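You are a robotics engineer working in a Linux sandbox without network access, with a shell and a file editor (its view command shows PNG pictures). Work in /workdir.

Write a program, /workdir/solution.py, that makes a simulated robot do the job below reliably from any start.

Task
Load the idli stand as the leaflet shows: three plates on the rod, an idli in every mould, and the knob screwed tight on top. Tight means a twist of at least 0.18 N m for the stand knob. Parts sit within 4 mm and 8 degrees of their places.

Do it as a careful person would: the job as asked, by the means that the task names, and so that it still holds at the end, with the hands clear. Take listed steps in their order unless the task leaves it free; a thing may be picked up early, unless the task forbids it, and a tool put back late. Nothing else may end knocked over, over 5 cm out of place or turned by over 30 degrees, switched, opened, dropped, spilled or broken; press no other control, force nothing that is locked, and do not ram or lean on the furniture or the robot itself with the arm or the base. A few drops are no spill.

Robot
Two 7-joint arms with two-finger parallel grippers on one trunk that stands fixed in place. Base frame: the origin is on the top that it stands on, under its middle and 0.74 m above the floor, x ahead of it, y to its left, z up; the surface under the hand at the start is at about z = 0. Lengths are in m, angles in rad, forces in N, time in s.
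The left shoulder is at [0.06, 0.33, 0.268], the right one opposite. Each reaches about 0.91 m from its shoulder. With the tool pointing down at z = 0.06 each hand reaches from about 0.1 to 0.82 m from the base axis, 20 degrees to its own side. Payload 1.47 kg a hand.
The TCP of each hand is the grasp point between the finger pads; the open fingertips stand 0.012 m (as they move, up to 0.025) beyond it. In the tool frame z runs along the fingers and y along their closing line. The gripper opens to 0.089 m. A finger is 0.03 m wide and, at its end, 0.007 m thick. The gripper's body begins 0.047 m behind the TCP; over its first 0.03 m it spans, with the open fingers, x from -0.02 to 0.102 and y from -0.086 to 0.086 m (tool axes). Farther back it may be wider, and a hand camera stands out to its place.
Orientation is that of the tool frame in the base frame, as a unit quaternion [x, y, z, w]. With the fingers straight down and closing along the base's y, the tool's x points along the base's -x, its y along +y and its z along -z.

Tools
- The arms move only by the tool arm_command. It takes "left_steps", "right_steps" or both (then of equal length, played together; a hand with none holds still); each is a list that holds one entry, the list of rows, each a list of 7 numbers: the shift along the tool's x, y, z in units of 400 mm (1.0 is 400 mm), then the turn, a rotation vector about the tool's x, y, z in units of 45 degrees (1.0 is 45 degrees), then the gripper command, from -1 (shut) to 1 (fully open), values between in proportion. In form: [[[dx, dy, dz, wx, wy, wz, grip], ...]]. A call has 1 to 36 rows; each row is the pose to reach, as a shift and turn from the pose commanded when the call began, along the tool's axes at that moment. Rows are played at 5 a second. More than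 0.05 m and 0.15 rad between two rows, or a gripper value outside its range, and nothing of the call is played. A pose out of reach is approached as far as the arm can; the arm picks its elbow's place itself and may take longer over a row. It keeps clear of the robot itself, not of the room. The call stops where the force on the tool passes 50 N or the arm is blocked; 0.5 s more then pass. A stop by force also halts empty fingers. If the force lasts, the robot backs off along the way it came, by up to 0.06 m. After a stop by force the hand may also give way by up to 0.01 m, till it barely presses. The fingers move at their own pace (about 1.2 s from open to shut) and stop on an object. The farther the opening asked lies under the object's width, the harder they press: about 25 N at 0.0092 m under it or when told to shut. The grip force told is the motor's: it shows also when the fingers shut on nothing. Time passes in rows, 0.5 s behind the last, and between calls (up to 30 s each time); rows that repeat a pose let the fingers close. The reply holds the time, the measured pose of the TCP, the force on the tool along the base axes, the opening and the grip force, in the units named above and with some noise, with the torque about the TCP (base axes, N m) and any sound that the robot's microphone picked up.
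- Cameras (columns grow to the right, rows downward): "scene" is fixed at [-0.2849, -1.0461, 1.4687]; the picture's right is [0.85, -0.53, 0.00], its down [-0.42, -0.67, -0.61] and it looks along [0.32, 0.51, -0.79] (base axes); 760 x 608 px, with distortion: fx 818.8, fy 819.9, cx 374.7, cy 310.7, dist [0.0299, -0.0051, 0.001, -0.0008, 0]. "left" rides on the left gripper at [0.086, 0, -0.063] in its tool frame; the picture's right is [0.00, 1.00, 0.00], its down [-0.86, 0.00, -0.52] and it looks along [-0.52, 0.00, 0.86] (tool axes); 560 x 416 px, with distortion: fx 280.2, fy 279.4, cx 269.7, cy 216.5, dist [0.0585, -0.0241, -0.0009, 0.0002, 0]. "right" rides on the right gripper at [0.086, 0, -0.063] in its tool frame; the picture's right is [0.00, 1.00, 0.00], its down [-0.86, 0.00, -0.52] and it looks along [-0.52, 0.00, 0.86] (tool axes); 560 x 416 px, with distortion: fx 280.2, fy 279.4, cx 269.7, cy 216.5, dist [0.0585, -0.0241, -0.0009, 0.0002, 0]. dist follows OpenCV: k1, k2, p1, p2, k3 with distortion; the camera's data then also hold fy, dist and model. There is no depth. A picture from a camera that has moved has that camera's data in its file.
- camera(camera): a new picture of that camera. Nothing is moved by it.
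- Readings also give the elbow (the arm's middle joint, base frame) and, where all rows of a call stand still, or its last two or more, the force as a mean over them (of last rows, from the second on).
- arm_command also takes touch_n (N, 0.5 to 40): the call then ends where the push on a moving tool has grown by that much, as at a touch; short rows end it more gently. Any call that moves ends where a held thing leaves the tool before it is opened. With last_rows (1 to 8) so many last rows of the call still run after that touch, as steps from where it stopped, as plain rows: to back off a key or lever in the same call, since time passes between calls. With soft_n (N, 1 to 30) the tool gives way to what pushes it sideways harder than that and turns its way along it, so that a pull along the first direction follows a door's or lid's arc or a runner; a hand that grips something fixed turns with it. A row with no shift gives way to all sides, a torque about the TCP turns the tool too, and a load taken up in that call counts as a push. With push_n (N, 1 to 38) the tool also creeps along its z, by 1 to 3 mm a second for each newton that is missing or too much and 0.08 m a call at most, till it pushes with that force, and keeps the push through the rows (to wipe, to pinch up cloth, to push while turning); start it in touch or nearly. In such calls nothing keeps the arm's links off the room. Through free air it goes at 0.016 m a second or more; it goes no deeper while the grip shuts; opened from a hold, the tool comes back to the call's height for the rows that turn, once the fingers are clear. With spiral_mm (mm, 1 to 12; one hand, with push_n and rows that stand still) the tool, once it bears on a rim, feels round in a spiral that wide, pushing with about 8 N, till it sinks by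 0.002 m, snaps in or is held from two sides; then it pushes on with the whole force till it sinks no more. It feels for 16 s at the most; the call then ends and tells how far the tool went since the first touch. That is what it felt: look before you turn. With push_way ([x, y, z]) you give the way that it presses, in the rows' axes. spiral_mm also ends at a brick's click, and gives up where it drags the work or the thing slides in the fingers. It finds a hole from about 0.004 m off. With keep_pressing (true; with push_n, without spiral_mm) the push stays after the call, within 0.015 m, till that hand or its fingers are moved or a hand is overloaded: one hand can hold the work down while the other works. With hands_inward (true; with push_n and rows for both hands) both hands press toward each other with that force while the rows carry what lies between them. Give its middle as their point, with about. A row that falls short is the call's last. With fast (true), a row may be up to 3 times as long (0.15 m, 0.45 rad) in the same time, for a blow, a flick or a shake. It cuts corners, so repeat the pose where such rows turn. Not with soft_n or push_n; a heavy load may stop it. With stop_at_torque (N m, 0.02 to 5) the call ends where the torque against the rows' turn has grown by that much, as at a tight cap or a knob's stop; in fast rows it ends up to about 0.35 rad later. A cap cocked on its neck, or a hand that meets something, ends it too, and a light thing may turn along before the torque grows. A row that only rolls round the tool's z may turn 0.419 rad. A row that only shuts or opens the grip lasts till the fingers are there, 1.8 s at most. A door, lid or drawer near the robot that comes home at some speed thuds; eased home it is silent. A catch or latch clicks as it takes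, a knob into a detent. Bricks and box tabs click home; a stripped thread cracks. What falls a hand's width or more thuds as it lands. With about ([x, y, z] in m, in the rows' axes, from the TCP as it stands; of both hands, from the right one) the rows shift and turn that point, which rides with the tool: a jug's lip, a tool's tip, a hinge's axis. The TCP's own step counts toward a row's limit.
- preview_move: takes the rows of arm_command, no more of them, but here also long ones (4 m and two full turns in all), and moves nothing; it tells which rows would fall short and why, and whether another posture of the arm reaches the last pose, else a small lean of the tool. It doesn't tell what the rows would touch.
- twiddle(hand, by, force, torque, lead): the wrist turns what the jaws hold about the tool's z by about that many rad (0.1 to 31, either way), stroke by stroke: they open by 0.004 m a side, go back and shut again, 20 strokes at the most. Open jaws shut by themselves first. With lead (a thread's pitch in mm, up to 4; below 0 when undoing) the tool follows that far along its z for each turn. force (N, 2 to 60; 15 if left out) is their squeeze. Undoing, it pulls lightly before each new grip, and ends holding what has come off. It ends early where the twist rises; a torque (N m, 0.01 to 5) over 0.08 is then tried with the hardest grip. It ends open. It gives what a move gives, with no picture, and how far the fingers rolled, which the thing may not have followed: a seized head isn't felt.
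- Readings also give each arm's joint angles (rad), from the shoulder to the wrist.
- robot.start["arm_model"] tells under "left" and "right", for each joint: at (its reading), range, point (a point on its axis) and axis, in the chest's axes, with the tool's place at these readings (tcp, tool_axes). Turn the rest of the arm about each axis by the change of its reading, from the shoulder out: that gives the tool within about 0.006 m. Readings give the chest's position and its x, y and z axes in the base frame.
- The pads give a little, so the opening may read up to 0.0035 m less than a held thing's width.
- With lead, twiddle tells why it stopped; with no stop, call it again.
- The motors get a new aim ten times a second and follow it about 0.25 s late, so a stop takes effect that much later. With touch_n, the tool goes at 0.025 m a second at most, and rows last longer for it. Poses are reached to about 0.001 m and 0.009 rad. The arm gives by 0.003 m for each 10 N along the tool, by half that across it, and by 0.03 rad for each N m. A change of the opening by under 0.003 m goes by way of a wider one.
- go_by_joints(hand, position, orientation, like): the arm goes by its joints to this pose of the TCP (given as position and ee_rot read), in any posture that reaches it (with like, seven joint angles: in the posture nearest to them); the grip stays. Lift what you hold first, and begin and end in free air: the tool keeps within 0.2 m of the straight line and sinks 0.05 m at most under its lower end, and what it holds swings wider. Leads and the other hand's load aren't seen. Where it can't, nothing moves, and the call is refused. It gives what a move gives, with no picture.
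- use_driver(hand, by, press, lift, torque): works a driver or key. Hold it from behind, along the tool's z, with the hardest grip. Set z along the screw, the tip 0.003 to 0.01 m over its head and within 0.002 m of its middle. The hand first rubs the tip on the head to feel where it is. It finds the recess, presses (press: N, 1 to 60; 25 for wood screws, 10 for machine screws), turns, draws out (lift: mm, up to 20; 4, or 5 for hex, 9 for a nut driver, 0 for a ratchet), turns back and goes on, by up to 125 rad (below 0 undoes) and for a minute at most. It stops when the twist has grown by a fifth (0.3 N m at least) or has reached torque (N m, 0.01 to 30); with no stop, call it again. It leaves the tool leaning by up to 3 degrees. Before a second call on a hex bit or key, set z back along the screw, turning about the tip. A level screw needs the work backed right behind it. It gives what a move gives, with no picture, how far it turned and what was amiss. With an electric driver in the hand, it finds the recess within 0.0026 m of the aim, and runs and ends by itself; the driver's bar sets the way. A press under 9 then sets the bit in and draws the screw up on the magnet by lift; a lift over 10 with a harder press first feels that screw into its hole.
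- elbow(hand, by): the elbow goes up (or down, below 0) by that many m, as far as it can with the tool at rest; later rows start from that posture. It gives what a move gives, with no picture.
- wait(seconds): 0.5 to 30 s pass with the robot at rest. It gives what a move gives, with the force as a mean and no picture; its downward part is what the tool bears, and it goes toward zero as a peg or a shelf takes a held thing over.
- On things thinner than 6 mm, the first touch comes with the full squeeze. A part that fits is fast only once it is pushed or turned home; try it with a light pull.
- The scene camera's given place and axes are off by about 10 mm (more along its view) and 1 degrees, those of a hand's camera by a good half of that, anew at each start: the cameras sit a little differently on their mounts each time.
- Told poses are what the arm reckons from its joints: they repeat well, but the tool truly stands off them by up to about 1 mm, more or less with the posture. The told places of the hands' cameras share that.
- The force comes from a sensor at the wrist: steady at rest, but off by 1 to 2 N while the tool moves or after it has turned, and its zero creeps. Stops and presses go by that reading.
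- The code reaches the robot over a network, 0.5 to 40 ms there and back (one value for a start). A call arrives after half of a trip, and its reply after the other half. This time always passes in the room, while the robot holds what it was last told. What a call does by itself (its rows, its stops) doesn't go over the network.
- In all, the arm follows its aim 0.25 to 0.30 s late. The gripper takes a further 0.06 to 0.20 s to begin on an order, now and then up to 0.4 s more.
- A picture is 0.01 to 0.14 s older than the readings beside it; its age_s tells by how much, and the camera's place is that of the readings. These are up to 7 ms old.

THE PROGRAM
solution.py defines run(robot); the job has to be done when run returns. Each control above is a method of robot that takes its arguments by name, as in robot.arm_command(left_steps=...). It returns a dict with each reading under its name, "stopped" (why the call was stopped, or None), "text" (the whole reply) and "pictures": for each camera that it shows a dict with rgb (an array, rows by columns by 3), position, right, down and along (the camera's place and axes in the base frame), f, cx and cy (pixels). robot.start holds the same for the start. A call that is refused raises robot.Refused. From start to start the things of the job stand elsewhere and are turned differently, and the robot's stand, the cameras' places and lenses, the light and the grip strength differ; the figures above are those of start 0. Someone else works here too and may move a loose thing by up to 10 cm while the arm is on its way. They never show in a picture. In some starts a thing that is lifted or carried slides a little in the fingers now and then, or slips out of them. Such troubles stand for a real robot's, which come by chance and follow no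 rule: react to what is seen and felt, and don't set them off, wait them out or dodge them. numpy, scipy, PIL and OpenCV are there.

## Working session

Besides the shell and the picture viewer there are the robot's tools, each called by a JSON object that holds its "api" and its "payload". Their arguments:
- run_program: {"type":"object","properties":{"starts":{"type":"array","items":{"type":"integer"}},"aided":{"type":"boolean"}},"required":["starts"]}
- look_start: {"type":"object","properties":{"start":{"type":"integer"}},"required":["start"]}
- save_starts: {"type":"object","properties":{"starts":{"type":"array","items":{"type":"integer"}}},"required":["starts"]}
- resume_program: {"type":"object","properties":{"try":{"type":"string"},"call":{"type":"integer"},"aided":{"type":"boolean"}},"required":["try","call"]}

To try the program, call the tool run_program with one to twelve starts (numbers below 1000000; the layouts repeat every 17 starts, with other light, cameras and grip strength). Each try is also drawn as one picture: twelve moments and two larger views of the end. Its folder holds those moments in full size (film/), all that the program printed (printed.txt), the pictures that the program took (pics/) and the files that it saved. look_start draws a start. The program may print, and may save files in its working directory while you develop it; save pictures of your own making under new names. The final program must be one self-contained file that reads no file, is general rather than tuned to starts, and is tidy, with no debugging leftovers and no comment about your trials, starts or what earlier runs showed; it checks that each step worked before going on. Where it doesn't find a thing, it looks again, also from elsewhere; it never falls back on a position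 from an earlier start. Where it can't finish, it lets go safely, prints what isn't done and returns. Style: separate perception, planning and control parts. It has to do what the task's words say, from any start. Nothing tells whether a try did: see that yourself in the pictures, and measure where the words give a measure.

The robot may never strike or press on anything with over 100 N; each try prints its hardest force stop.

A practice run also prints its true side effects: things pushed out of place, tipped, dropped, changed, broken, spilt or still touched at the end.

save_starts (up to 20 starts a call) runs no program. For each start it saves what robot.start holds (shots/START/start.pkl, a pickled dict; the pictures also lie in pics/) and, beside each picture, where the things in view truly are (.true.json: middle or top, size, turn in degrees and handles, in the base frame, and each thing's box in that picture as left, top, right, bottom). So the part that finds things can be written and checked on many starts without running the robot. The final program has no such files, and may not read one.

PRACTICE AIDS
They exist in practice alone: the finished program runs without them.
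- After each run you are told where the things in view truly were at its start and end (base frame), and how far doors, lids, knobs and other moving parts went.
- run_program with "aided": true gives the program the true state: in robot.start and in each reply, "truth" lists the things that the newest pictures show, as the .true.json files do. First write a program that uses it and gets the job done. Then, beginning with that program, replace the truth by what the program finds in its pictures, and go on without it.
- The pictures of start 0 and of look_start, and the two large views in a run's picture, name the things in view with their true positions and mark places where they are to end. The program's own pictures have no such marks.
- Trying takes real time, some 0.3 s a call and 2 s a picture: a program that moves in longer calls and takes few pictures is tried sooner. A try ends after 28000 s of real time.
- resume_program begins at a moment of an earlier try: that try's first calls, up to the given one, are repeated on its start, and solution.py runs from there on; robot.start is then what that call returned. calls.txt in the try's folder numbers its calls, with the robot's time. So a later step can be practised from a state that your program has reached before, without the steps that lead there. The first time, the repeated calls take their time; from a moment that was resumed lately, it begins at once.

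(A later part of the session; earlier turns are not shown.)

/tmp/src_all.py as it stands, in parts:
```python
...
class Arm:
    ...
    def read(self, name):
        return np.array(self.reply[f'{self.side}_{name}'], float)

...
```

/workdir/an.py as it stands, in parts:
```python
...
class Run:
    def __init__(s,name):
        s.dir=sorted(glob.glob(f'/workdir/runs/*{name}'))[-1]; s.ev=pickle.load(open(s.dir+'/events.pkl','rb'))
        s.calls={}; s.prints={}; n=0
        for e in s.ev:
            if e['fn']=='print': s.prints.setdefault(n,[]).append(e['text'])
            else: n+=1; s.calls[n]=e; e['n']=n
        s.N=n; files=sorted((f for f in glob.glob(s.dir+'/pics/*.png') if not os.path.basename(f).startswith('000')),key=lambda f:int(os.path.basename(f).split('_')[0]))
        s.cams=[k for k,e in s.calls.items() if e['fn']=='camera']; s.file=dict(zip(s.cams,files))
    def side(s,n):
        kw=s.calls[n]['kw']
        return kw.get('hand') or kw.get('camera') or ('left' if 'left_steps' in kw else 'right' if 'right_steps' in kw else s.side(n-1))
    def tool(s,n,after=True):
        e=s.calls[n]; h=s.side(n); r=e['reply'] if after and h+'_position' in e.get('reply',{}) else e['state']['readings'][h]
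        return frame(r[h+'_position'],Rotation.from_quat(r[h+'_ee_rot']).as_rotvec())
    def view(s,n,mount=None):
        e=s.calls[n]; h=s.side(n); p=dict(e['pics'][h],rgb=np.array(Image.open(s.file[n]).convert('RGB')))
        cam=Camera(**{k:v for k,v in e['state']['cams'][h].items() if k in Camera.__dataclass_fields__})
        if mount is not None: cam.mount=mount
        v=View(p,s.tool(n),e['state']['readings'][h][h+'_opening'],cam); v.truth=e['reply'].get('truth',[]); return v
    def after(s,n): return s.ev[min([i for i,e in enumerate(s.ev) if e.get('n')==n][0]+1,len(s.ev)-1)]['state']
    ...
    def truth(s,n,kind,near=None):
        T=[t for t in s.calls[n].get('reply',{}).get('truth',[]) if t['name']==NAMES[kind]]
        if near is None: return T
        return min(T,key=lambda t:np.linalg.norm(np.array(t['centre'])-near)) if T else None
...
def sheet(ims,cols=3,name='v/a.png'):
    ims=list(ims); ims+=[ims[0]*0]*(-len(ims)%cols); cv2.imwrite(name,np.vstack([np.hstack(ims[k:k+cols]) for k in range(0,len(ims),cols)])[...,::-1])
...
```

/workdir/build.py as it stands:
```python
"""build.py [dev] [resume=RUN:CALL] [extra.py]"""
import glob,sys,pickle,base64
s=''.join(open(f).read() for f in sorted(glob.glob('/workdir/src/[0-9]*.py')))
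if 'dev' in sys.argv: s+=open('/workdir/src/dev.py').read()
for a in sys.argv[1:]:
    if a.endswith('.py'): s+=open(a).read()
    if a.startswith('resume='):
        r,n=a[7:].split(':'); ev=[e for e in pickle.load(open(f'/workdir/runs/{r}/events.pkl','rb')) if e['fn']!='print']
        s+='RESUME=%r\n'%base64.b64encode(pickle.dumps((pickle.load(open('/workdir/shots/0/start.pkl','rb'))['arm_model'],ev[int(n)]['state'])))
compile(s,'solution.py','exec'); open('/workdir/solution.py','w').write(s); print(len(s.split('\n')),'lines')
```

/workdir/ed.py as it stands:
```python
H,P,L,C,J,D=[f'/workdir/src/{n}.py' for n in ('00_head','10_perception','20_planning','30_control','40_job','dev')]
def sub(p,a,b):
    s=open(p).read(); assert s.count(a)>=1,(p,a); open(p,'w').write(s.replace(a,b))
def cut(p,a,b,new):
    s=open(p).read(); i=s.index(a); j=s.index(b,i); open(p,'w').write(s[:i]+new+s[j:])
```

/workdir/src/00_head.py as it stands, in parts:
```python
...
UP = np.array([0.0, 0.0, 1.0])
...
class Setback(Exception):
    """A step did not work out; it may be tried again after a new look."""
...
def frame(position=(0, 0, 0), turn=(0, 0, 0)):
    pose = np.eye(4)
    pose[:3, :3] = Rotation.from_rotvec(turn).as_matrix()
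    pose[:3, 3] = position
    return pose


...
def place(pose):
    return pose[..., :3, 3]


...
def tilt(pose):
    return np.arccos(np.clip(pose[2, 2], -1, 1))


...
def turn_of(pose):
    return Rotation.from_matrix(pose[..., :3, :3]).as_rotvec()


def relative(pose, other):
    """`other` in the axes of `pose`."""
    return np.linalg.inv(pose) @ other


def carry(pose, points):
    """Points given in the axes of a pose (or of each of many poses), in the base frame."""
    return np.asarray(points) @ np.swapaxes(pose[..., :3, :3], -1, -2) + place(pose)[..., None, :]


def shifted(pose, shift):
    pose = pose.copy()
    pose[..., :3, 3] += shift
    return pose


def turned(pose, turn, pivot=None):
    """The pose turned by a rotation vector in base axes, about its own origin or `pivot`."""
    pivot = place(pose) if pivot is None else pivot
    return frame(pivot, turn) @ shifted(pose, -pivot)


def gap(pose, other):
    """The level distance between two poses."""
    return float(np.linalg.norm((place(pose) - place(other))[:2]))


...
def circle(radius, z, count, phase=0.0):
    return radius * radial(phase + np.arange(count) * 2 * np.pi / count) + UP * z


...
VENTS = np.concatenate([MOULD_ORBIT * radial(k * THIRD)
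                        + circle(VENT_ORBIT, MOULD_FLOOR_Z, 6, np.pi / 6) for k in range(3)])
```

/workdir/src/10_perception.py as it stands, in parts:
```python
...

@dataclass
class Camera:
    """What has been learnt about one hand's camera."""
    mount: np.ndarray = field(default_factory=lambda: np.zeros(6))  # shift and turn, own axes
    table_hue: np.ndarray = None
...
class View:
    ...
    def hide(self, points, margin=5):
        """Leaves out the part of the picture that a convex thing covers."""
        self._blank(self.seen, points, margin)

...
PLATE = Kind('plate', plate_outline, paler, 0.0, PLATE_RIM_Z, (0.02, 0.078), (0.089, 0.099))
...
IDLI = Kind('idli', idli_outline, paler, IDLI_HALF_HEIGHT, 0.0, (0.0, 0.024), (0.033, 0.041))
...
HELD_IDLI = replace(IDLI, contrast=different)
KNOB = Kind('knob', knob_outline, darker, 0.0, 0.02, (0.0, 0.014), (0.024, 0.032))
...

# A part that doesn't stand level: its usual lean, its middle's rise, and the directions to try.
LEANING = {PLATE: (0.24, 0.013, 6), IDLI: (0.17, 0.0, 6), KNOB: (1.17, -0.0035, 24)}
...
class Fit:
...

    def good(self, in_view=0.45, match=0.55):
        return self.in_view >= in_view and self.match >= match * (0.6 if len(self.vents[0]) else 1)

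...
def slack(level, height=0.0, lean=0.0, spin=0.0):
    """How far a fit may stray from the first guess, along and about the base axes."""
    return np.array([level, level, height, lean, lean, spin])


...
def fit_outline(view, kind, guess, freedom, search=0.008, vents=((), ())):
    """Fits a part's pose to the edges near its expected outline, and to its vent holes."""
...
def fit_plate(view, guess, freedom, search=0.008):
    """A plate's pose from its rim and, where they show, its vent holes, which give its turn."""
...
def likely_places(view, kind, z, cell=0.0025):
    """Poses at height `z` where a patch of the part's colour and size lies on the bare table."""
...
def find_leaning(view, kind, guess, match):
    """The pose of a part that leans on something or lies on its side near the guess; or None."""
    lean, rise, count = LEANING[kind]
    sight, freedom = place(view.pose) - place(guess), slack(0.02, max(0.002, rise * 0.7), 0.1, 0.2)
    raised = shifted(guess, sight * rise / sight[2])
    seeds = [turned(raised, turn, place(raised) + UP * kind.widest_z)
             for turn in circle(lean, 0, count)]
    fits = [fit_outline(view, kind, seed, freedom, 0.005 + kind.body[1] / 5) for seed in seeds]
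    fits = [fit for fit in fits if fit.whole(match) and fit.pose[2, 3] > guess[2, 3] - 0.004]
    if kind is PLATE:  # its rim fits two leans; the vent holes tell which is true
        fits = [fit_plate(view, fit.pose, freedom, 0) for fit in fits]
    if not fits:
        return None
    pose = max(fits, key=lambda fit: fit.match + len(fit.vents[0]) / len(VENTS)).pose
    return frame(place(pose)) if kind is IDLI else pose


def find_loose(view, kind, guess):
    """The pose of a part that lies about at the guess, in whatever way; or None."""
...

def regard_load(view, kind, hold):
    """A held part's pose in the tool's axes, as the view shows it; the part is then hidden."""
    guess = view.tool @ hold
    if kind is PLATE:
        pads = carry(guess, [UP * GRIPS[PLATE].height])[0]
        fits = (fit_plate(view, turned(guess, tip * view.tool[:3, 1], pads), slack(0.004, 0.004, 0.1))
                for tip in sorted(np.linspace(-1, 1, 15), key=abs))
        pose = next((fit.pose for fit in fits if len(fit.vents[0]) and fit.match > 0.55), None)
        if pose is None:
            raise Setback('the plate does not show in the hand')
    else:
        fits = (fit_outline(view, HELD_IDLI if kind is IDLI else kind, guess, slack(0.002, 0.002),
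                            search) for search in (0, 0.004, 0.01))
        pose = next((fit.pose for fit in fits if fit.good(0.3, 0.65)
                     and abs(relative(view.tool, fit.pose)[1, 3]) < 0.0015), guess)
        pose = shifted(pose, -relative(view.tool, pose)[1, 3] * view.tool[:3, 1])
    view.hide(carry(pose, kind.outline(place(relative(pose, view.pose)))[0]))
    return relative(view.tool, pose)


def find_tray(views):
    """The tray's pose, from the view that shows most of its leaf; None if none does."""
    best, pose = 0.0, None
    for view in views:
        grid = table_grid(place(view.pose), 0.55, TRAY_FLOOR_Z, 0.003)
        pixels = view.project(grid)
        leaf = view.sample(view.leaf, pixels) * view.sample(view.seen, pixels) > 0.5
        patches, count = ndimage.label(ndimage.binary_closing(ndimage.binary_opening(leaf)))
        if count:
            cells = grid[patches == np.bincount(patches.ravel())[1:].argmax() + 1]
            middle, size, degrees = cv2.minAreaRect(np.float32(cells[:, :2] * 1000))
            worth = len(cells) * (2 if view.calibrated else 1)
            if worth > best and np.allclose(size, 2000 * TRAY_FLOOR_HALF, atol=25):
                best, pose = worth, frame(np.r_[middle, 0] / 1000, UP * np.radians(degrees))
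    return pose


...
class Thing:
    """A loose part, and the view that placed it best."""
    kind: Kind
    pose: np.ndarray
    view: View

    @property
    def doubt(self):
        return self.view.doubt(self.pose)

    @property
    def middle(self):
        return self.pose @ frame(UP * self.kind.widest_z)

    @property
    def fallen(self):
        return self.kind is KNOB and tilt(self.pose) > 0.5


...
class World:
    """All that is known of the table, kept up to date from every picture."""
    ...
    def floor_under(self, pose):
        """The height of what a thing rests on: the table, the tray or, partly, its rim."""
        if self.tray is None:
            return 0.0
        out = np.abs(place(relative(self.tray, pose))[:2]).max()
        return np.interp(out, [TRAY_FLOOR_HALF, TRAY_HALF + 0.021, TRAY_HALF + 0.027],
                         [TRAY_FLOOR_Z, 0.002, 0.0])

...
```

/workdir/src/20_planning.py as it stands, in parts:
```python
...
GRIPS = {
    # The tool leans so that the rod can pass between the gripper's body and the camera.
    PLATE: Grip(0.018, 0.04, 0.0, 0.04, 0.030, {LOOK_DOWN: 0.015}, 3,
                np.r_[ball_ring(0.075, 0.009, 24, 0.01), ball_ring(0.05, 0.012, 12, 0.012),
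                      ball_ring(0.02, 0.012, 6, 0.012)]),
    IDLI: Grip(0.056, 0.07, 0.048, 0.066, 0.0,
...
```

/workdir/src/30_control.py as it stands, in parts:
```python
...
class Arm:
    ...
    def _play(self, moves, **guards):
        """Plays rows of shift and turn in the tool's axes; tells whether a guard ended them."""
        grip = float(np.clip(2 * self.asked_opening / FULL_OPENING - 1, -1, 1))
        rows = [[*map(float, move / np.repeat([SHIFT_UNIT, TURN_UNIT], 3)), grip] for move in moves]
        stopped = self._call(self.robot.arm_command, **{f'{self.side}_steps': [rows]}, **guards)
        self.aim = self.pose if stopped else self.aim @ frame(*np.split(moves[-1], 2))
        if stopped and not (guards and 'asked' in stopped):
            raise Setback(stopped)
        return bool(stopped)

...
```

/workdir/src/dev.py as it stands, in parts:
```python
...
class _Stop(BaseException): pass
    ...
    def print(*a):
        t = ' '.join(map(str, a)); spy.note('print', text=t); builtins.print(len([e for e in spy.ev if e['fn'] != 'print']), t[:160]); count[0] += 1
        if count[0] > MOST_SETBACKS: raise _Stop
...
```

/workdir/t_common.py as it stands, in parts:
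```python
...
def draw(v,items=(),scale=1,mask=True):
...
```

{"api": "run_program", "payload": {"starts": [0,3,8,5], "aided": true}}

```text
start 0: the program ran to its end; ended at 502 s after 242 calls; force stops 0; side effects: idli knob is still touched; picture: runs/024_start0/film.png
truly, at the start (base frame, m): idli stand foot middle [0.268, -0.02, 0.072], turned -90.0 degrees; idli plate middle [0.208, 0.181, 0.019], turned -87.0 degrees; frozen idli middle [0.303, -0.144, 0.015], turned -125.0 degrees; frozen idli middle [0.222, -0.345, 0.017], turned -17.0 degrees; frozen idli middle [0.121, -0.448, 0.013], turned -23.0 degrees; idli plate middle [0.501, 0.182, 0.019], turned -34.0 degrees; frozen idli middle [0.402, -0.497, 0.013], turned -97.0 degrees; frozen idli middle [0.282, -0.486, 0.013], turned 162.0 degrees; idli plate middle [0.332, 0.44, 0.019], turned 45.0 degrees; frozen idli middle [0.268, -0.246, 0.017], turned 95.0 degrees; frozen idli middle [0.358, -0.252, 0.017], turned -118.0 degrees; frozen idli middle [0.396, -0.368, 0.017], turned -90.0 degrees; stand knob middle [0.426, -0.087, 0.015], turned -158.0 degrees; steel tray middle [0.318, -0.29, 0.005], turned -90.0 degrees; idli stand leaflet middle [0.603, -0.165, 0.133], turned -92.0 degrees
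truly, at the end (base frame, m): idli stand foot middle [0.268, -0.02, 0.072], turned -90.0 degrees; idli plate middle [0.208, 0.181, 0.019], turned -87.0 degrees; frozen idli middle [0.303, -0.144, 0.015], turned -125.0 degrees; frozen idli middle [0.222, -0.345, 0.017], turned -17.0 degrees; frozen idli middle [0.121, -0.448, 0.013], turned -23.0 degrees; idli plate middle [0.268, -0.02, 0.039], turned -90.0 degrees; frozen idli middle [0.402, -0.497, 0.013], turned -97.0 degrees; frozen idli middle [0.112, -0.091, 0.013], turned 107.0 degrees; frozen idli middle [0.282, -0.486, 0.013], turned 162.0 degrees; idli plate middle [0.332, 0.44, 0.019], turned 45.0 degrees; frozen idli middle [0.268, -0.246, 0.017], turned 95.0 degrees; frozen idli middle [0.358, -0.252, 0.017], turned -118.0 degrees; frozen idli middle [0.396, -0.368, 0.017], turned -90.0 degrees; stand knob middle [0.464, 0.406, 0.016], turned 53.0 degrees
112 knobs [69, 64]
152 knobs [66]
210 knobs [73]
216 k: the fingers did not shut on the knob
242 k: the fingers did not shut on the knob
Traceback (most recent call last):
  File "solution.py", line 2151, in run
    spy.job.run()
    ~~~~~~~~~~~^^
  File "solution.py", line 2175, in _drop_test
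    for last in (0, 0, 0, 1): self.attempt('k', partial(drop_knob, last), 2)
                              ~~~~~~~~~~~~^^^^^^^^^^^^^^^^^^^^^^^^^^^^^^^^^^
  File "solution.py", line 1672, in attempt
    raise GiveUp
<run_path>.GiveUp

start 3: the program ran to its end; ended at 584 s after 284 calls; force stops 0; side effects: none; picture: runs/024_start3/film.png
truly, at the start (base frame, m): idli stand foot middle [0.336, 0.055, 0.072], turned 29.0 degrees; idli plate middle [0.281, 0.284, 0.019], turned -83.0 degrees; frozen idli middle [0.161, 0.142, 0.013], turned -171.0 degrees; frozen idli middle [0.382, -0.394, 0.013], turned 119.0 degrees; frozen idli middle [0.269, -0.249, 0.017], turned -30.0 degrees; idli plate middle [0.526, 0.289, 0.019], turned -38.0 degrees; frozen idli middle [0.273, -0.096, 0.017], turned -137.0 degrees; frozen idli middle [0.421, -0.231, 0.017], turned 45.0 degrees; frozen idli middle [0.518, -0.353, 0.013], turned -43.0 degrees; idli plate middle [0.308, 0.568, 0.019], turned -35.0 degrees; frozen idli middle [0.435, -0.09, 0.017], turned 15.0 degrees; frozen idli middle [0.518, -0.212, 0.014], turned -89.0 degrees; frozen idli middle [0.263, -0.397, 0.013], turned 176.0 degrees; stand knob middle [0.512, 0.047, 0.015], turned -7.0 degrees; steel tray middle [0.37, -0.184, 0.005], turned -89.0 degrees; idli stand leaflet middle [0.662, -0.05, 0.133], turned -90.0 degrees
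truly, at the end (base frame, m): idli stand foot middle [0.336, 0.054, 0.072], turned 29.0 degrees; idli plate middle [0.281, 0.284, 0.019], turned -83.0 degrees; frozen idli middle [0.161, 0.142, 0.013], turned -171.0 degrees; frozen idli middle [0.382, -0.394, 0.013], turned 119.0 degrees; frozen idli middle [0.269, -0.249, 0.017], turned -30.0 degrees; idli plate middle [0.335, 0.054, 0.039], turned -90.0 degrees; frozen idli middle [0.421, -0.231, 0.017], turned 45.0 degrees; frozen idli middle [0.518, -0.353, 0.013], turned -43.0 degrees; idli plate middle [0.306, 0.512, 0.019], turned -32.0 degrees; frozen idli middle [0.435, -0.09, 0.017], turned 15.0 degrees; frozen idli middle [0.518, -0.212, 0.014], turned -89.0 degrees; frozen idli middle [0.263, -0.397, 0.013], turned 176.0 degrees; stand knob middle [0.471, -0.022, 0.015], turned -66.0 degrees; idli stand leaflet middle [0.662, -0.05, 0.133], turned -90.0 degrees; steel tray middle [0.37, -0.184, 0.005], turned -89.0 degrees
50 p: the fingers did not shut on the plate
148 knobs [67]
191 knobs [180]
247 knobs [180]

start 8: the program ran to its end; ended at 511 s after 260 calls; force stops 0; side effects: idli knob on the floor; picture: runs/024_start8/film.png
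truly, at the start (base frame, m): idli stand foot middle [0.346, -0.044, 0.072], turned 1.0 degrees; idli plate middle [0.226, 0.202, 0.019], turned -175.0 degrees; frozen idli middle [0.116, -0.091, 0.013], turned -9.0 degrees; frozen idli middle [0.458, -0.211, 0.017], turned 51.0 degrees; frozen idli middle [0.171, -0.464, 0.013], turned -20.0 degrees; idli plate middle [0.477, 0.206, 0.019], turned 78.0 degrees; frozen idli middle [0.371, -0.296, 0.017], turned -174.0 degrees; frozen idli middle [0.144, -0.207, 0.013], turned -78.0 degrees; frozen idli middle [0.258, -0.481, 0.013], turned 80.0 degrees; idli plate middle [0.328, 0.434, 0.019], turned 82.0 degrees; frozen idli middle [0.209, -0.11, 0.013], turned -53.0 degrees; frozen idli middle [0.491, 0.005, 0.013], turned -5.0 degrees; frozen idli middle [0.47, -0.377, 0.017], turned 151.0 degrees; stand knob middle [0.226, -0.014, 0.015], turned -124.0 degrees; idli stand leaflet middle [0.655, -0.16, 0.133], turned -94.0 degrees; steel tray middle [0.368, -0.29, 0.005], turned -90.0 degrees
truly, at the end (base frame, m): idli stand foot middle [0.347, -0.044, 0.072], turned 1.0 degrees; idli plate middle [0.226, 0.202, 0.019], turned -175.0 degrees; frozen idli middle [0.116, -0.091, 0.013], turned -9.0 degrees; frozen idli middle [0.458, -0.211, 0.017], turned 51.0 degrees; frozen idli middle [0.171, -0.464, 0.013], turned -20.0 degrees; idli plate middle [0.477, 0.206, 0.019], turned 78.0 degrees; frozen idli middle [0.371, -0.296, 0.017], turned -174.0 degrees; frozen idli middle [0.144, -0.207, 0.013], turned -78.0 degrees; frozen idli middle [0.258, -0.481, 0.013], turned 80.0 degrees; idli plate middle [0.347, -0.044, 0.039], turned 1.0 degrees; frozen idli middle [0.208, -0.115, 0.013], turned -51.0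 degrees; frozen idli middle [0.491, 0.005, 0.013], turned -5.0 degrees; frozen idli middle [0.47, -0.377, 0.017], turned 151.0 degrees
108 knobs [180]
162 knobs []
202 k: no knob is to be seen
260 k: no knob is to be seen
Traceback (most recent call last):
  File "solution.py", line 2151, in run
    spy.job.run()
    ~~~~~~~~~~~^^
  File "solution.py", line 2175, in _drop_test
    for last in (0, 0, 0, 1): self.attempt('k', partial(drop_knob, last), 2)
                              ~~~~~~~~~~~~^^^^^^^^^^^^^^^^^^^^^^^^^^^^^^^^^^
  File "solution.py", line 1672, in attempt
    raise GiveUp
<run_path>.GiveUp

start 5: the program ran to its end; ended at 391 s after 195 calls; force stops 0; side effects: none; picture: runs/024_start5/film.png
truly, at the start (base frame, m): idli stand foot middle [0.318, -0.02, 0.072], turned -90.0 degrees; idli plate middle [0.239, 0.22, 0.019], turned -113.0 degrees; frozen idli middle [0.271, -0.201, 0.017], turned 47.0 degrees; frozen idli middle [0.422, -0.503, 0.013], turned -166.0 degrees; frozen idli middle [0.522, -0.461, 0.013], turned 67.0 degrees; idli plate middle [0.525, 0.184, 0.019], turned -42.0 degrees; frozen idli middle [0.45, -0.008, 0.013], turned 101.0 degrees; frozen idli middle [0.265, -0.501, 0.013], turned -168.0 degrees; frozen idli middle [0.329, -0.362, 0.017], turned 25.0 degrees; idli plate middle [0.406, 0.477, 0.019], turned 89.0 degrees; frozen idli middle [0.446, -0.212, 0.017], turned -90.0 degrees; frozen idli middle [0.424, -0.294, 0.017], turned -76.0 degrees; frozen idli middle [0.459, -0.099, 0.013], turned -52.0 degrees; stand knob middle [0.161, -0.139, 0.015], turned 178.0 degrees; steel tray middle [0.368, -0.29, 0.005], turned -90.0 degrees; idli stand leaflet middle [0.659, -0.162, 0.133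], turned -93.0 degrees
truly, at the end (base frame, m): idli stand foot middle [0.318, -0.019, 0.072], turned -90.0 degrees; idli plate middle [0.239, 0.22, 0.019], turned -113.0 degrees; frozen idli middle [0.422, -0.503, 0.013], turned -166.0 degrees; frozen idli middle [0.522, -0.461, 0.013], turned 67.0 degrees; idli plate middle [0.525, 0.184, 0.019], turned -42.0 degrees; frozen idli middle [0.45, -0.008, 0.013], turned 101.0 degrees; frozen idli middle [0.265, -0.501, 0.013], turned -168.0 degrees; frozen idli middle [0.329, -0.362, 0.017], turned 25.0 degrees; idli plate middle [0.318, -0.019, 0.039], turned 30.0 degrees; frozen idli middle [0.446, -0.212, 0.017], turned -90.0 degrees; frozen idli middle [0.424, -0.294, 0.017], turned -76.0 degrees; frozen idli middle [0.459, -0.099, 0.013], turned -52.0 degrees; stand knob middle [0.282, -0.1, 0.016], turned -76.0 degrees
123 knobs []
149 k: no arm finds a grip on the knob
195 k: no arm finds a grip on the knob
Traceback (most recent call last):
  File "solution.py", line 2151, in run
    spy.job.run()
    ~~~~~~~~~~~^^
  File "solution.py", line 2175, in _drop_test
    for last in (0, 0, 0, 1): self.attempt('k', partial(drop_knob, last), 2)
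                              ~~~~~~~~~~~~^^^^^^^^^^^^^^^^^^^^^^^^^^^^^^^^^^
  File "solution.py", line 1672, in attempt
    raise GiveUp
<run_path>.GiveUp
```

```bash
cd /workdir && python3 an.py 024_start0 211 217; python3 an.py 024_start0 237 242; cat > /tmp/a.py <<'E'
from an import *
R=Run('024_start0'); ims=[]
for n in [n for n in R.cams if 210<n<217 or n>236]:
    v=R.view(n); it=[(KNOB,p) for k,p,d in R.after(n)['things'] if k=='knob']; print(n,[(place(p),p[:3,2]) for _,p in it],[(t['centre'],t['tilt']) for t in R.truth(n,'knob')]); ims.append(draw(v,it))
sheet(ims,2)
E
python3 -c "import sys; sys.path.insert(0,'.'); exec(open('/tmp/a.py').read())"
```

```text
211 L look_before/travel t428 p456.9,298.7,111.3 h96/5 o55.7 F-0,-0,-0 Mz0.01
212 L look_before/travel t430 p461.0,414.3,111.4 h143/14 o55.7 F-1,0,-2 Mz0.02
213 L look/look_at_load PIC
214 L take/travel t435 p481.3,411.8,107.3 h18/30 o55.7 F0,1,1 Mz0.04
215 L take/lower t439 p480.9,411.7,32.1 h18/30 o55.7 F0,0,0 Mz0.01
216 L take/set_fingers t441 p480.8,411.8,32.1 h18/30 o37.1 F0,-0,0 Mz0.01
   >> k: the fingers did not shut on the knob
217 L empty_hand/set_fingers t442 p480.8,411.9,32.0 h18/30 o48.6 F0,-0,0 Mz0.00
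237 L look_before/travel t488 p457.8,410.9,110.0 h135/14 o56.0 F-2,-1,-2 Mz0.06
238 L look/look_at_load PIC
239 L take/travel t494 p463.4,399.8,109.4 h-23/14 o56.0 F0,-0,-0 Mz0.00
240 L take/travel t496 p465.2,396.1,112.8 h-79/14 o56.0 F-0,-1,-1 Mz-0.02
241 L take/lower t500 p465.4,396.3,38.1 h-79/14 o56.0 F0,-0,-0 Mz0.00
242 L take/set_fingers t502 p465.4,396.2,37.9 h-79/14 o36.8 F0,0,0 Mz0.00
   >> k: the fingers did not shut on the knob
213 [(array([0.45, 0.4 , 0.01]), array([0.9 , 0.29, 0.33]))] [([0.466, 0.411, 0.016], 90)]
238 [(array([0.46, 0.42, 0.01]), array([ 0.18, -0.9 ,  0.39]))] [([0.465, 0.406, 0.016], 90)]
```

View /workdir/v/a.png

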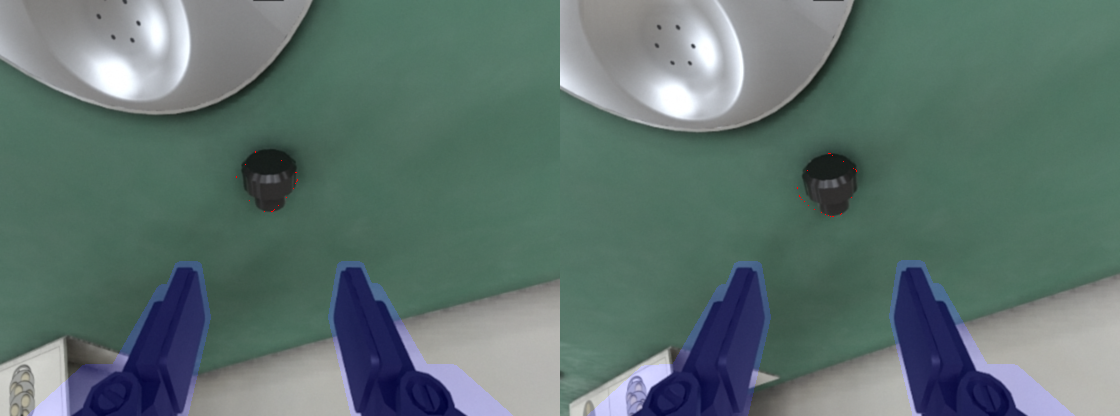

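```bash
cd /workdir && cat > /tmp/e.py <<'E'
from ed import *
cut(P,"# A part that doesn't stand level",'''

@dataclass
class Fit''','''# A part that doesn't stand level: the leans to try, and how much higher its middle then is.
LEANING = {PLATE: (circle(0.24, 0, 6), 0.013),
           IDLI: (circle(0.17, 0, 6), 0.0),
           KNOB: (np.r_[circle(1.17, 0, 24), circle(np.pi / 2, 0, 24)], -0.004)}
''')
sub(P,'    lean, rise, count = LEANING[kind]','    leans, rise = LEANING[kind]')
sub(P,'''    seeds = [turned(raised, turn, place(raised) + UP * kind.widest_z)
             for turn in circle(lean, 0, count)]''','''    seeds = [turned(raised, lean, place(raised) + UP * kind.widest_z) for lean in leans]''')
E
PYTHONPATH=. python3 /tmp/e.py; cat > /tmp/a.py <<'E'
from an import *
for name in ('024_start0','024_start3','024_start5','024_start8','023_start10'):
  R=Run(name); o=[]
  for n in R.cams:
    e=R.calls[n]; T=R.truth(n,'knob')
    if e['state']['loads'] or not T or not e['state']['cams'][R.side(n)]['calibrated']: continue
    c=np.array(T[0]['centre']); v=R.view(n); d=np.linalg.norm(c-place(v.pose))
    if d>.36 or T[0]['tilt']<5: continue
    w=World(); w.tray=e['state']['tray']; G=[g for g in likely_places(v,KNOB,0) if gap(g,frame(c))<.02]
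    p=find_loose(v,KNOB,shifted(G[0],UP*w.floor_under(G[0]))) if G else None
    o.append(f"{n} d{d:.2f} t{T[0]['tilt']}:"+('-' if not G else 'None' if p is None else f"{np.degrees(tilt(p)):.0f}@{np.degrees(np.arctan2(p[1,2],p[0,2])):.0f} e{np.linalg.norm(carry(p,[UP*.015])[0]-c)*1e3:.1f}"))
  print(name,' | '.join(o))
E
python3 -c "import sys; sys.path.insert(0,'.'); exec(open('/tmp/a.py').read())"; grep -n "camera" runs/022_start137/calls.txt | wc -l; sed -n 110,160p runs/022_start137/calls.txt | tr '\n' ';' | sed 's/arm_command/a/g'
```

```text
024_start0 112 d0.34 t66:63@-40 e2.8 | 114 d0.19 t66:66@-40 e1.1 | 154 d0.18 t180:180@-90 e2.0 | 168 d0.31 t67:66@-39 e0.7 | 170 d0.19 t67:69@-38 e3.5 | 213 d0.17 t90:90@144 e0.5 | 238 d0.17 t90:90@142 e0.3
024_start3 148 d0.33 t66:68@144 e2.0 | 153 d0.17 t66:70@14 e5.4 | 191 d0.31 t180:180@-90 e1.2 | 193 d0.15 t180:180@-90 e3.3 | 206 d0.32 t68:66@88 e1.5 | 208 d0.17 t68:68@88 e0.9 | 247 d0.31 t180:180@-90 e1.8 | 249 d0.15 t180:180@-90 e0.4 | 260 d0.31 t66:66@-89 e2.1 | 262 d0.17 t66:67@-88 e0.7
024_start5 123 d0.31 t90:None | 166 d0.30 t90:None
024_start8 108 d0.30 t180:180@-90 e0.4 | 110 d0.17 t180:180@-90 e1.8 | 121 d0.32 t68:65@-174 e0.7 | 125 d0.19 t68:65@-174 e0.6
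023_start10 144 d0.19 t66:74@4 e4.2
92
110 230.6 s camera;111 231.4 s a;112 232.2 s a;113 232.9 s a;114 236.1 s a;115 237.2 s a;116 238.8 s a;117 240.5 s a;118 240.5 s camera;119 245.7 s a;120 246.8 s wait;121 247.9 s elbow;122 247.9 s camera;123 249.8 s a;124 253.8 s a;125 255.7 s a;126 257.6 s a;127 260.9 s a;128 260.9 s camera;129 267.1 s a;130 267.1 s camera;131 267.9 s a;132 268.7 s a;133 269.4 s a;134 272.5 s a;135 273.6 s a;136 275.2 s a;137 276.9 s a;138 276.9 s camera;139 281.7 s a;140 281.8 s camera;141 284.0 s a;142 287.9 s a;143 289.3 s a;144 292.5 s a;145 292.5 s camera;146 297.2 s a;147 297.3 s camera;148 302.8 s a;149 302.8 s camera;150 308.0 s a;151 309.3 s a;152 310.5 s a;153 315.1 s a;154 316.2 s a;155 316.3 s camera;156 319.7 s a;157 319.7 s camera;158 324.8 s a;159 324.8 s camera;160 327.2 s a;
```

```bash
cd /workdir && cat > plain.py <<'E'
"""plain.py RUN a b : sheet of the pictures of calls a..b of a run without the dev harness"""
from an import *
d=glob.glob('runs/*'+sys.argv[1])[-1]
cams=[int(l.split()[0]) for l in open(d+'/calls.txt') if l.strip().endswith('camera')]
fs=sorted((f for f in glob.glob(d+'/pics/*.png') if not os.path.basename(f).startswith('000')),key=lambda f:int(os.path.basename(f).split('_')[0]))
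ims=[]
for n,f in zip(cams,fs):
    if int(sys.argv[2])<=n<=int(sys.argv[3]):
        im=np.array(Image.open(f).convert('RGB')); cv2.putText(im,f'{n} {os.path.basename(f)}',(5,20),0,.6,(255,255,0),2); ims.append(im)
sheet(ims,min(3,len(ims)))
E
python3 plain.py 022_start137 140 157
```

```text
(no output)
```

View /workdir/v/a.png

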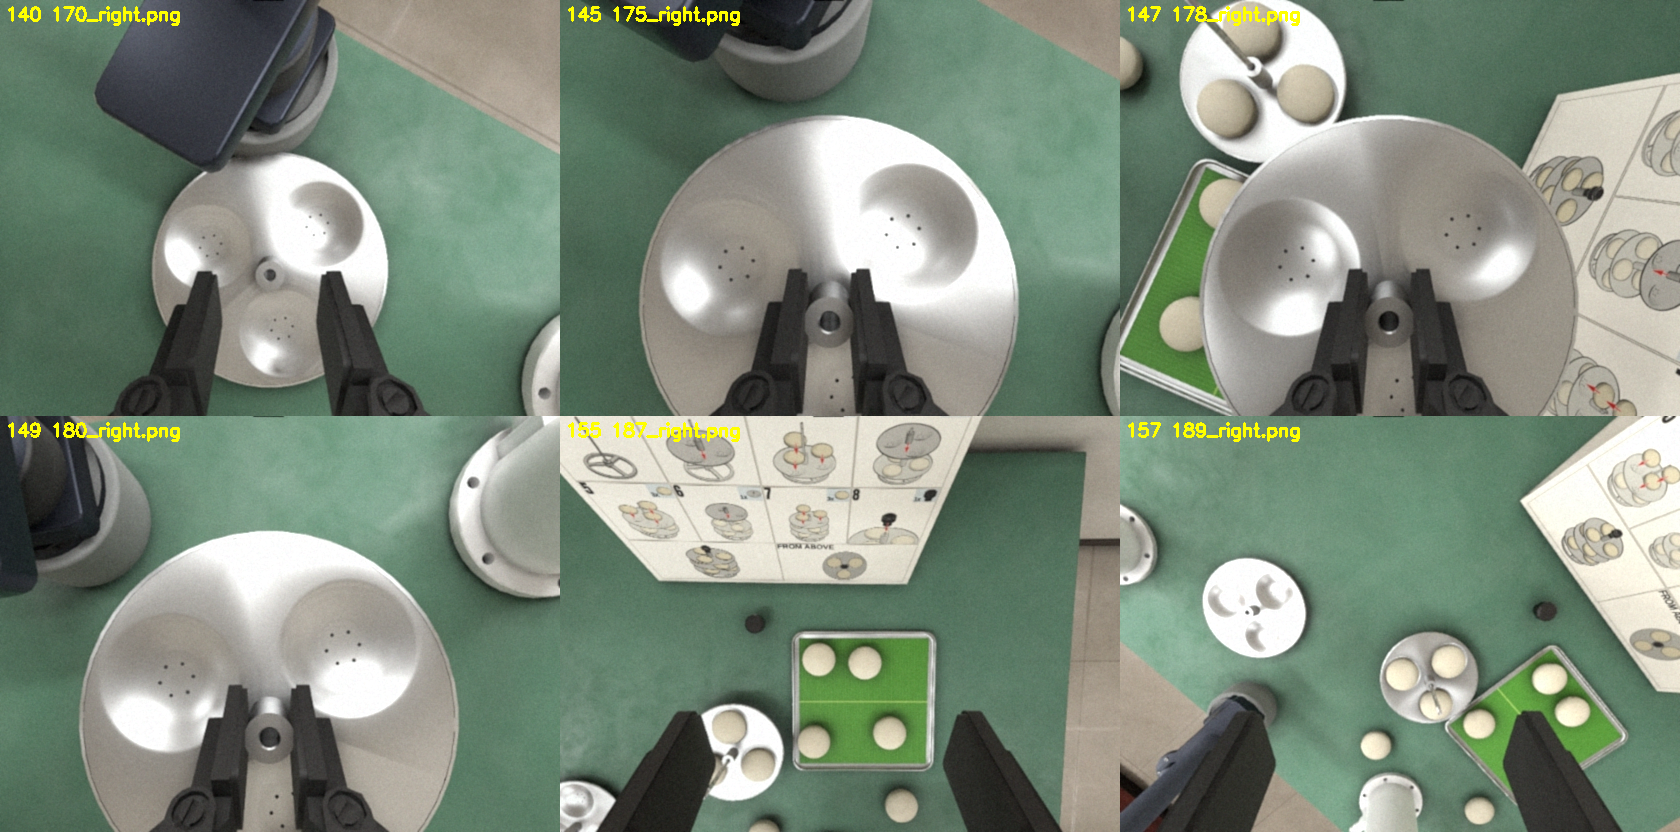

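```bash
cd /workdir && cat t14.py; cat > /tmp/e.py <<'E'
from ed import *
sub(P,'''    def good(self, in_view=0.45''','''    @property
    def evidence(self):
        return self.match + len(self.vents[0]) / len(VENTS)

    def good(self, in_view=0.45''')
sub(P,'key=lambda fit: fit.match + len(fit.vents[0]) / len(VENTS)).pose','key=lambda fit: fit.evidence).pose')
sub(P,'if len(fit.vents[0]) and fit.match > 0.55), None)','if len(fit.vents[0]) and fit.evidence > 0.95), None)')
E
PYTHONPATH=. python3 /tmp/e.py; cat > /tmp/a.py <<'E'
from an import *
# held plates: fit from a wrong tip must still end at the right pose
E=[]
for name in ('020_start131','020_start122','020_start126'):
  R=Run(name)
  for n in R.cams:
    st=R.calls[n]['state']; h=R.side(n)
    if st['loads'].get(h,('',))[0]!='plate' or h not in R.after(n)['loads']: continue
    good=R.after(n)['loads'][h][1]; o=[]
    for tip in (0,.08,-.2,.45):
      try: r=regard_load(R.view(n),PLATE,turned(good,(0,tip,0),carry(good,[UP*.03])[0])); d=relative(good,r); o+=[np.linalg.norm(place(d))*1e3,np.degrees(np.linalg.norm(turn_of(d)))]
      except Setback: o+=[99,99]
    E.append(o)
    if max(o)>.7: print(name,n,np.array(o))
print(len(E),np.median(E,0))
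E
python3 -c "import sys; sys.path.insert(0,'.'); exec(open('/tmp/a.py').read())"
```

```text
from an import *
for name in sys.argv[1:]:
    R=Run(name); o=[]
    for n in R.cams:
        h=R.side(n); ld=R.calls[n]['state']['loads'].get(h)
        if ld and ld[0]=='plate':
            v=R.view(n); g=v.tool@ld[1]; f=fit_plate(v,g,slack(0.004,0.004,0.1)); d=relative(g,f.pose); s=[x for x in R.calls[n]['stack'] if x in('thread_plate','feel_for_rod','seat_plate')][-1:]
            o.append(f"{n}{s[0][0] if s else ''}:{f.in_view:.1f}/{f.match:.2f}/v{len(f.vents[0])}/d{np.linalg.norm(place(d))*1e3:.1f}/a{np.degrees(np.linalg.norm(turn_of(d))):.0f}")
    print(name,' '.join(o))
020_start131 61 [0.   0.01 0.   0.   0.   0.   1.54 4.46]
020_start131 176 [0.   0.02 0.01 0.02 0.   0.02 1.39 2.32]
020_start131 256 [0.01 0.03 0.71 1.49 0.08 0.04 1.23 2.18]
020_start131 258 [0.   0.01 0.   0.   0.01 0.01 1.45 2.36]
020_start131 263 [0.01 0.02 0.   0.01 0.   0.02 1.33 2.26]
020_start122 53 [0.01 0.01 0.04 0.08 0.04 0.06 1.1  2.19]
020_start122 55 [0.01 0.02 0.01 0.02 0.01 0.02 1.47 2.72]
020_start122 61 [0.01 0.02 0.   0.01 0.01 0.01 1.3  2.27]
020_start122 302 [0.   0.02 0.01 0.02 0.01 0.05 1.52 3.21]
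020_start122 310 [0.01 0.02 0.01 0.01 0.01 0.02 1.8  2.89]
020_start126 50 [0.   0.01 0.   0.01 0.   0.   1.53 3.04]
020_start126 60 [0.   0.01 0.   0.01 0.   0.   1.8  2.49]
020_start126 152 [0.   0.03 0.   0.   0.01 0.03 1.9  5.7 ]
020_start126 227 [0.   0.01 0.01 0.01 0.   0.01 1.75 4.02]
40 [0.   0.01 0.01 0.01 0.01 0.01 0.04 0.09]
```

```bash
cd /workdir && cat > /tmp/e.py <<'E'
from ed import *
cut(P,'def regard_load(','def find_tray(','''def find_held_plate(view, guess):
    """A held plate's pose; it may have tipped about the pads since it was last seen."""
    pads, freedom = carry(guess, [UP * GRIPS[PLATE].height])[0], slack(0.004, 0.004, 0.1)
    for tip in sorted(np.linspace(-1, 1, 15), key=abs):
        fit = fit_plate(view, turned(guess, tip * view.tool[:3, 1], pads), freedom)
        if len(fit.vents[0]):
            fit = fit_plate(view, fit_plate(view, fit.pose, freedom).pose, freedom)
        if len(fit.vents[0]) and fit.evidence > 0.95:
            return fit.pose
    raise Setback('the plate does not show in the hand')


def regard_load(view, kind, hold):
    """A held part's pose in the tool's axes, as the view shows it; the part is then hidden."""
    guess = view.tool @ hold
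    if kind is PLATE:
        pose = find_held_plate(view, guess)
    else:
        fits = (fit_outline(view, HELD_IDLI if kind is IDLI else kind, guess, slack(0.002, 0.002),
                            search) for search in (0, 0.004, 0.01))
        pose = next((fit.pose for fit in fits if fit.good(0.3, 0.65)
                     and abs(relative(view.tool, fit.pose)[1, 3]) < 0.0015), guess)
        pose = shifted(pose, -relative(view.tool, pose)[1, 3] * view.tool[:3, 1])
    view.hide(carry(pose, kind.outline(place(relative(pose, view.pose)))[0]))
    return relative(view.tool, pose)


''')
E
PYTHONPATH=. python3 /tmp/e.py; python3 -c "import sys; sys.path.insert(0,'.'); exec(open('/tmp/a.py').read())"
```

```text
020_start131 256 [0.01 0.01 0.71 1.46 0.02 0.02 0.76 1.57]
020_start122 53 [0.02 0.05 0.02 0.04 0.03 0.05 0.55 1.21]
40 [0.01 0.01 0.   0.01 0.01 0.01 0.   0.01]
```

```bash
cd /workdir && python3 build.py dev
```

```text
2167 lines
```

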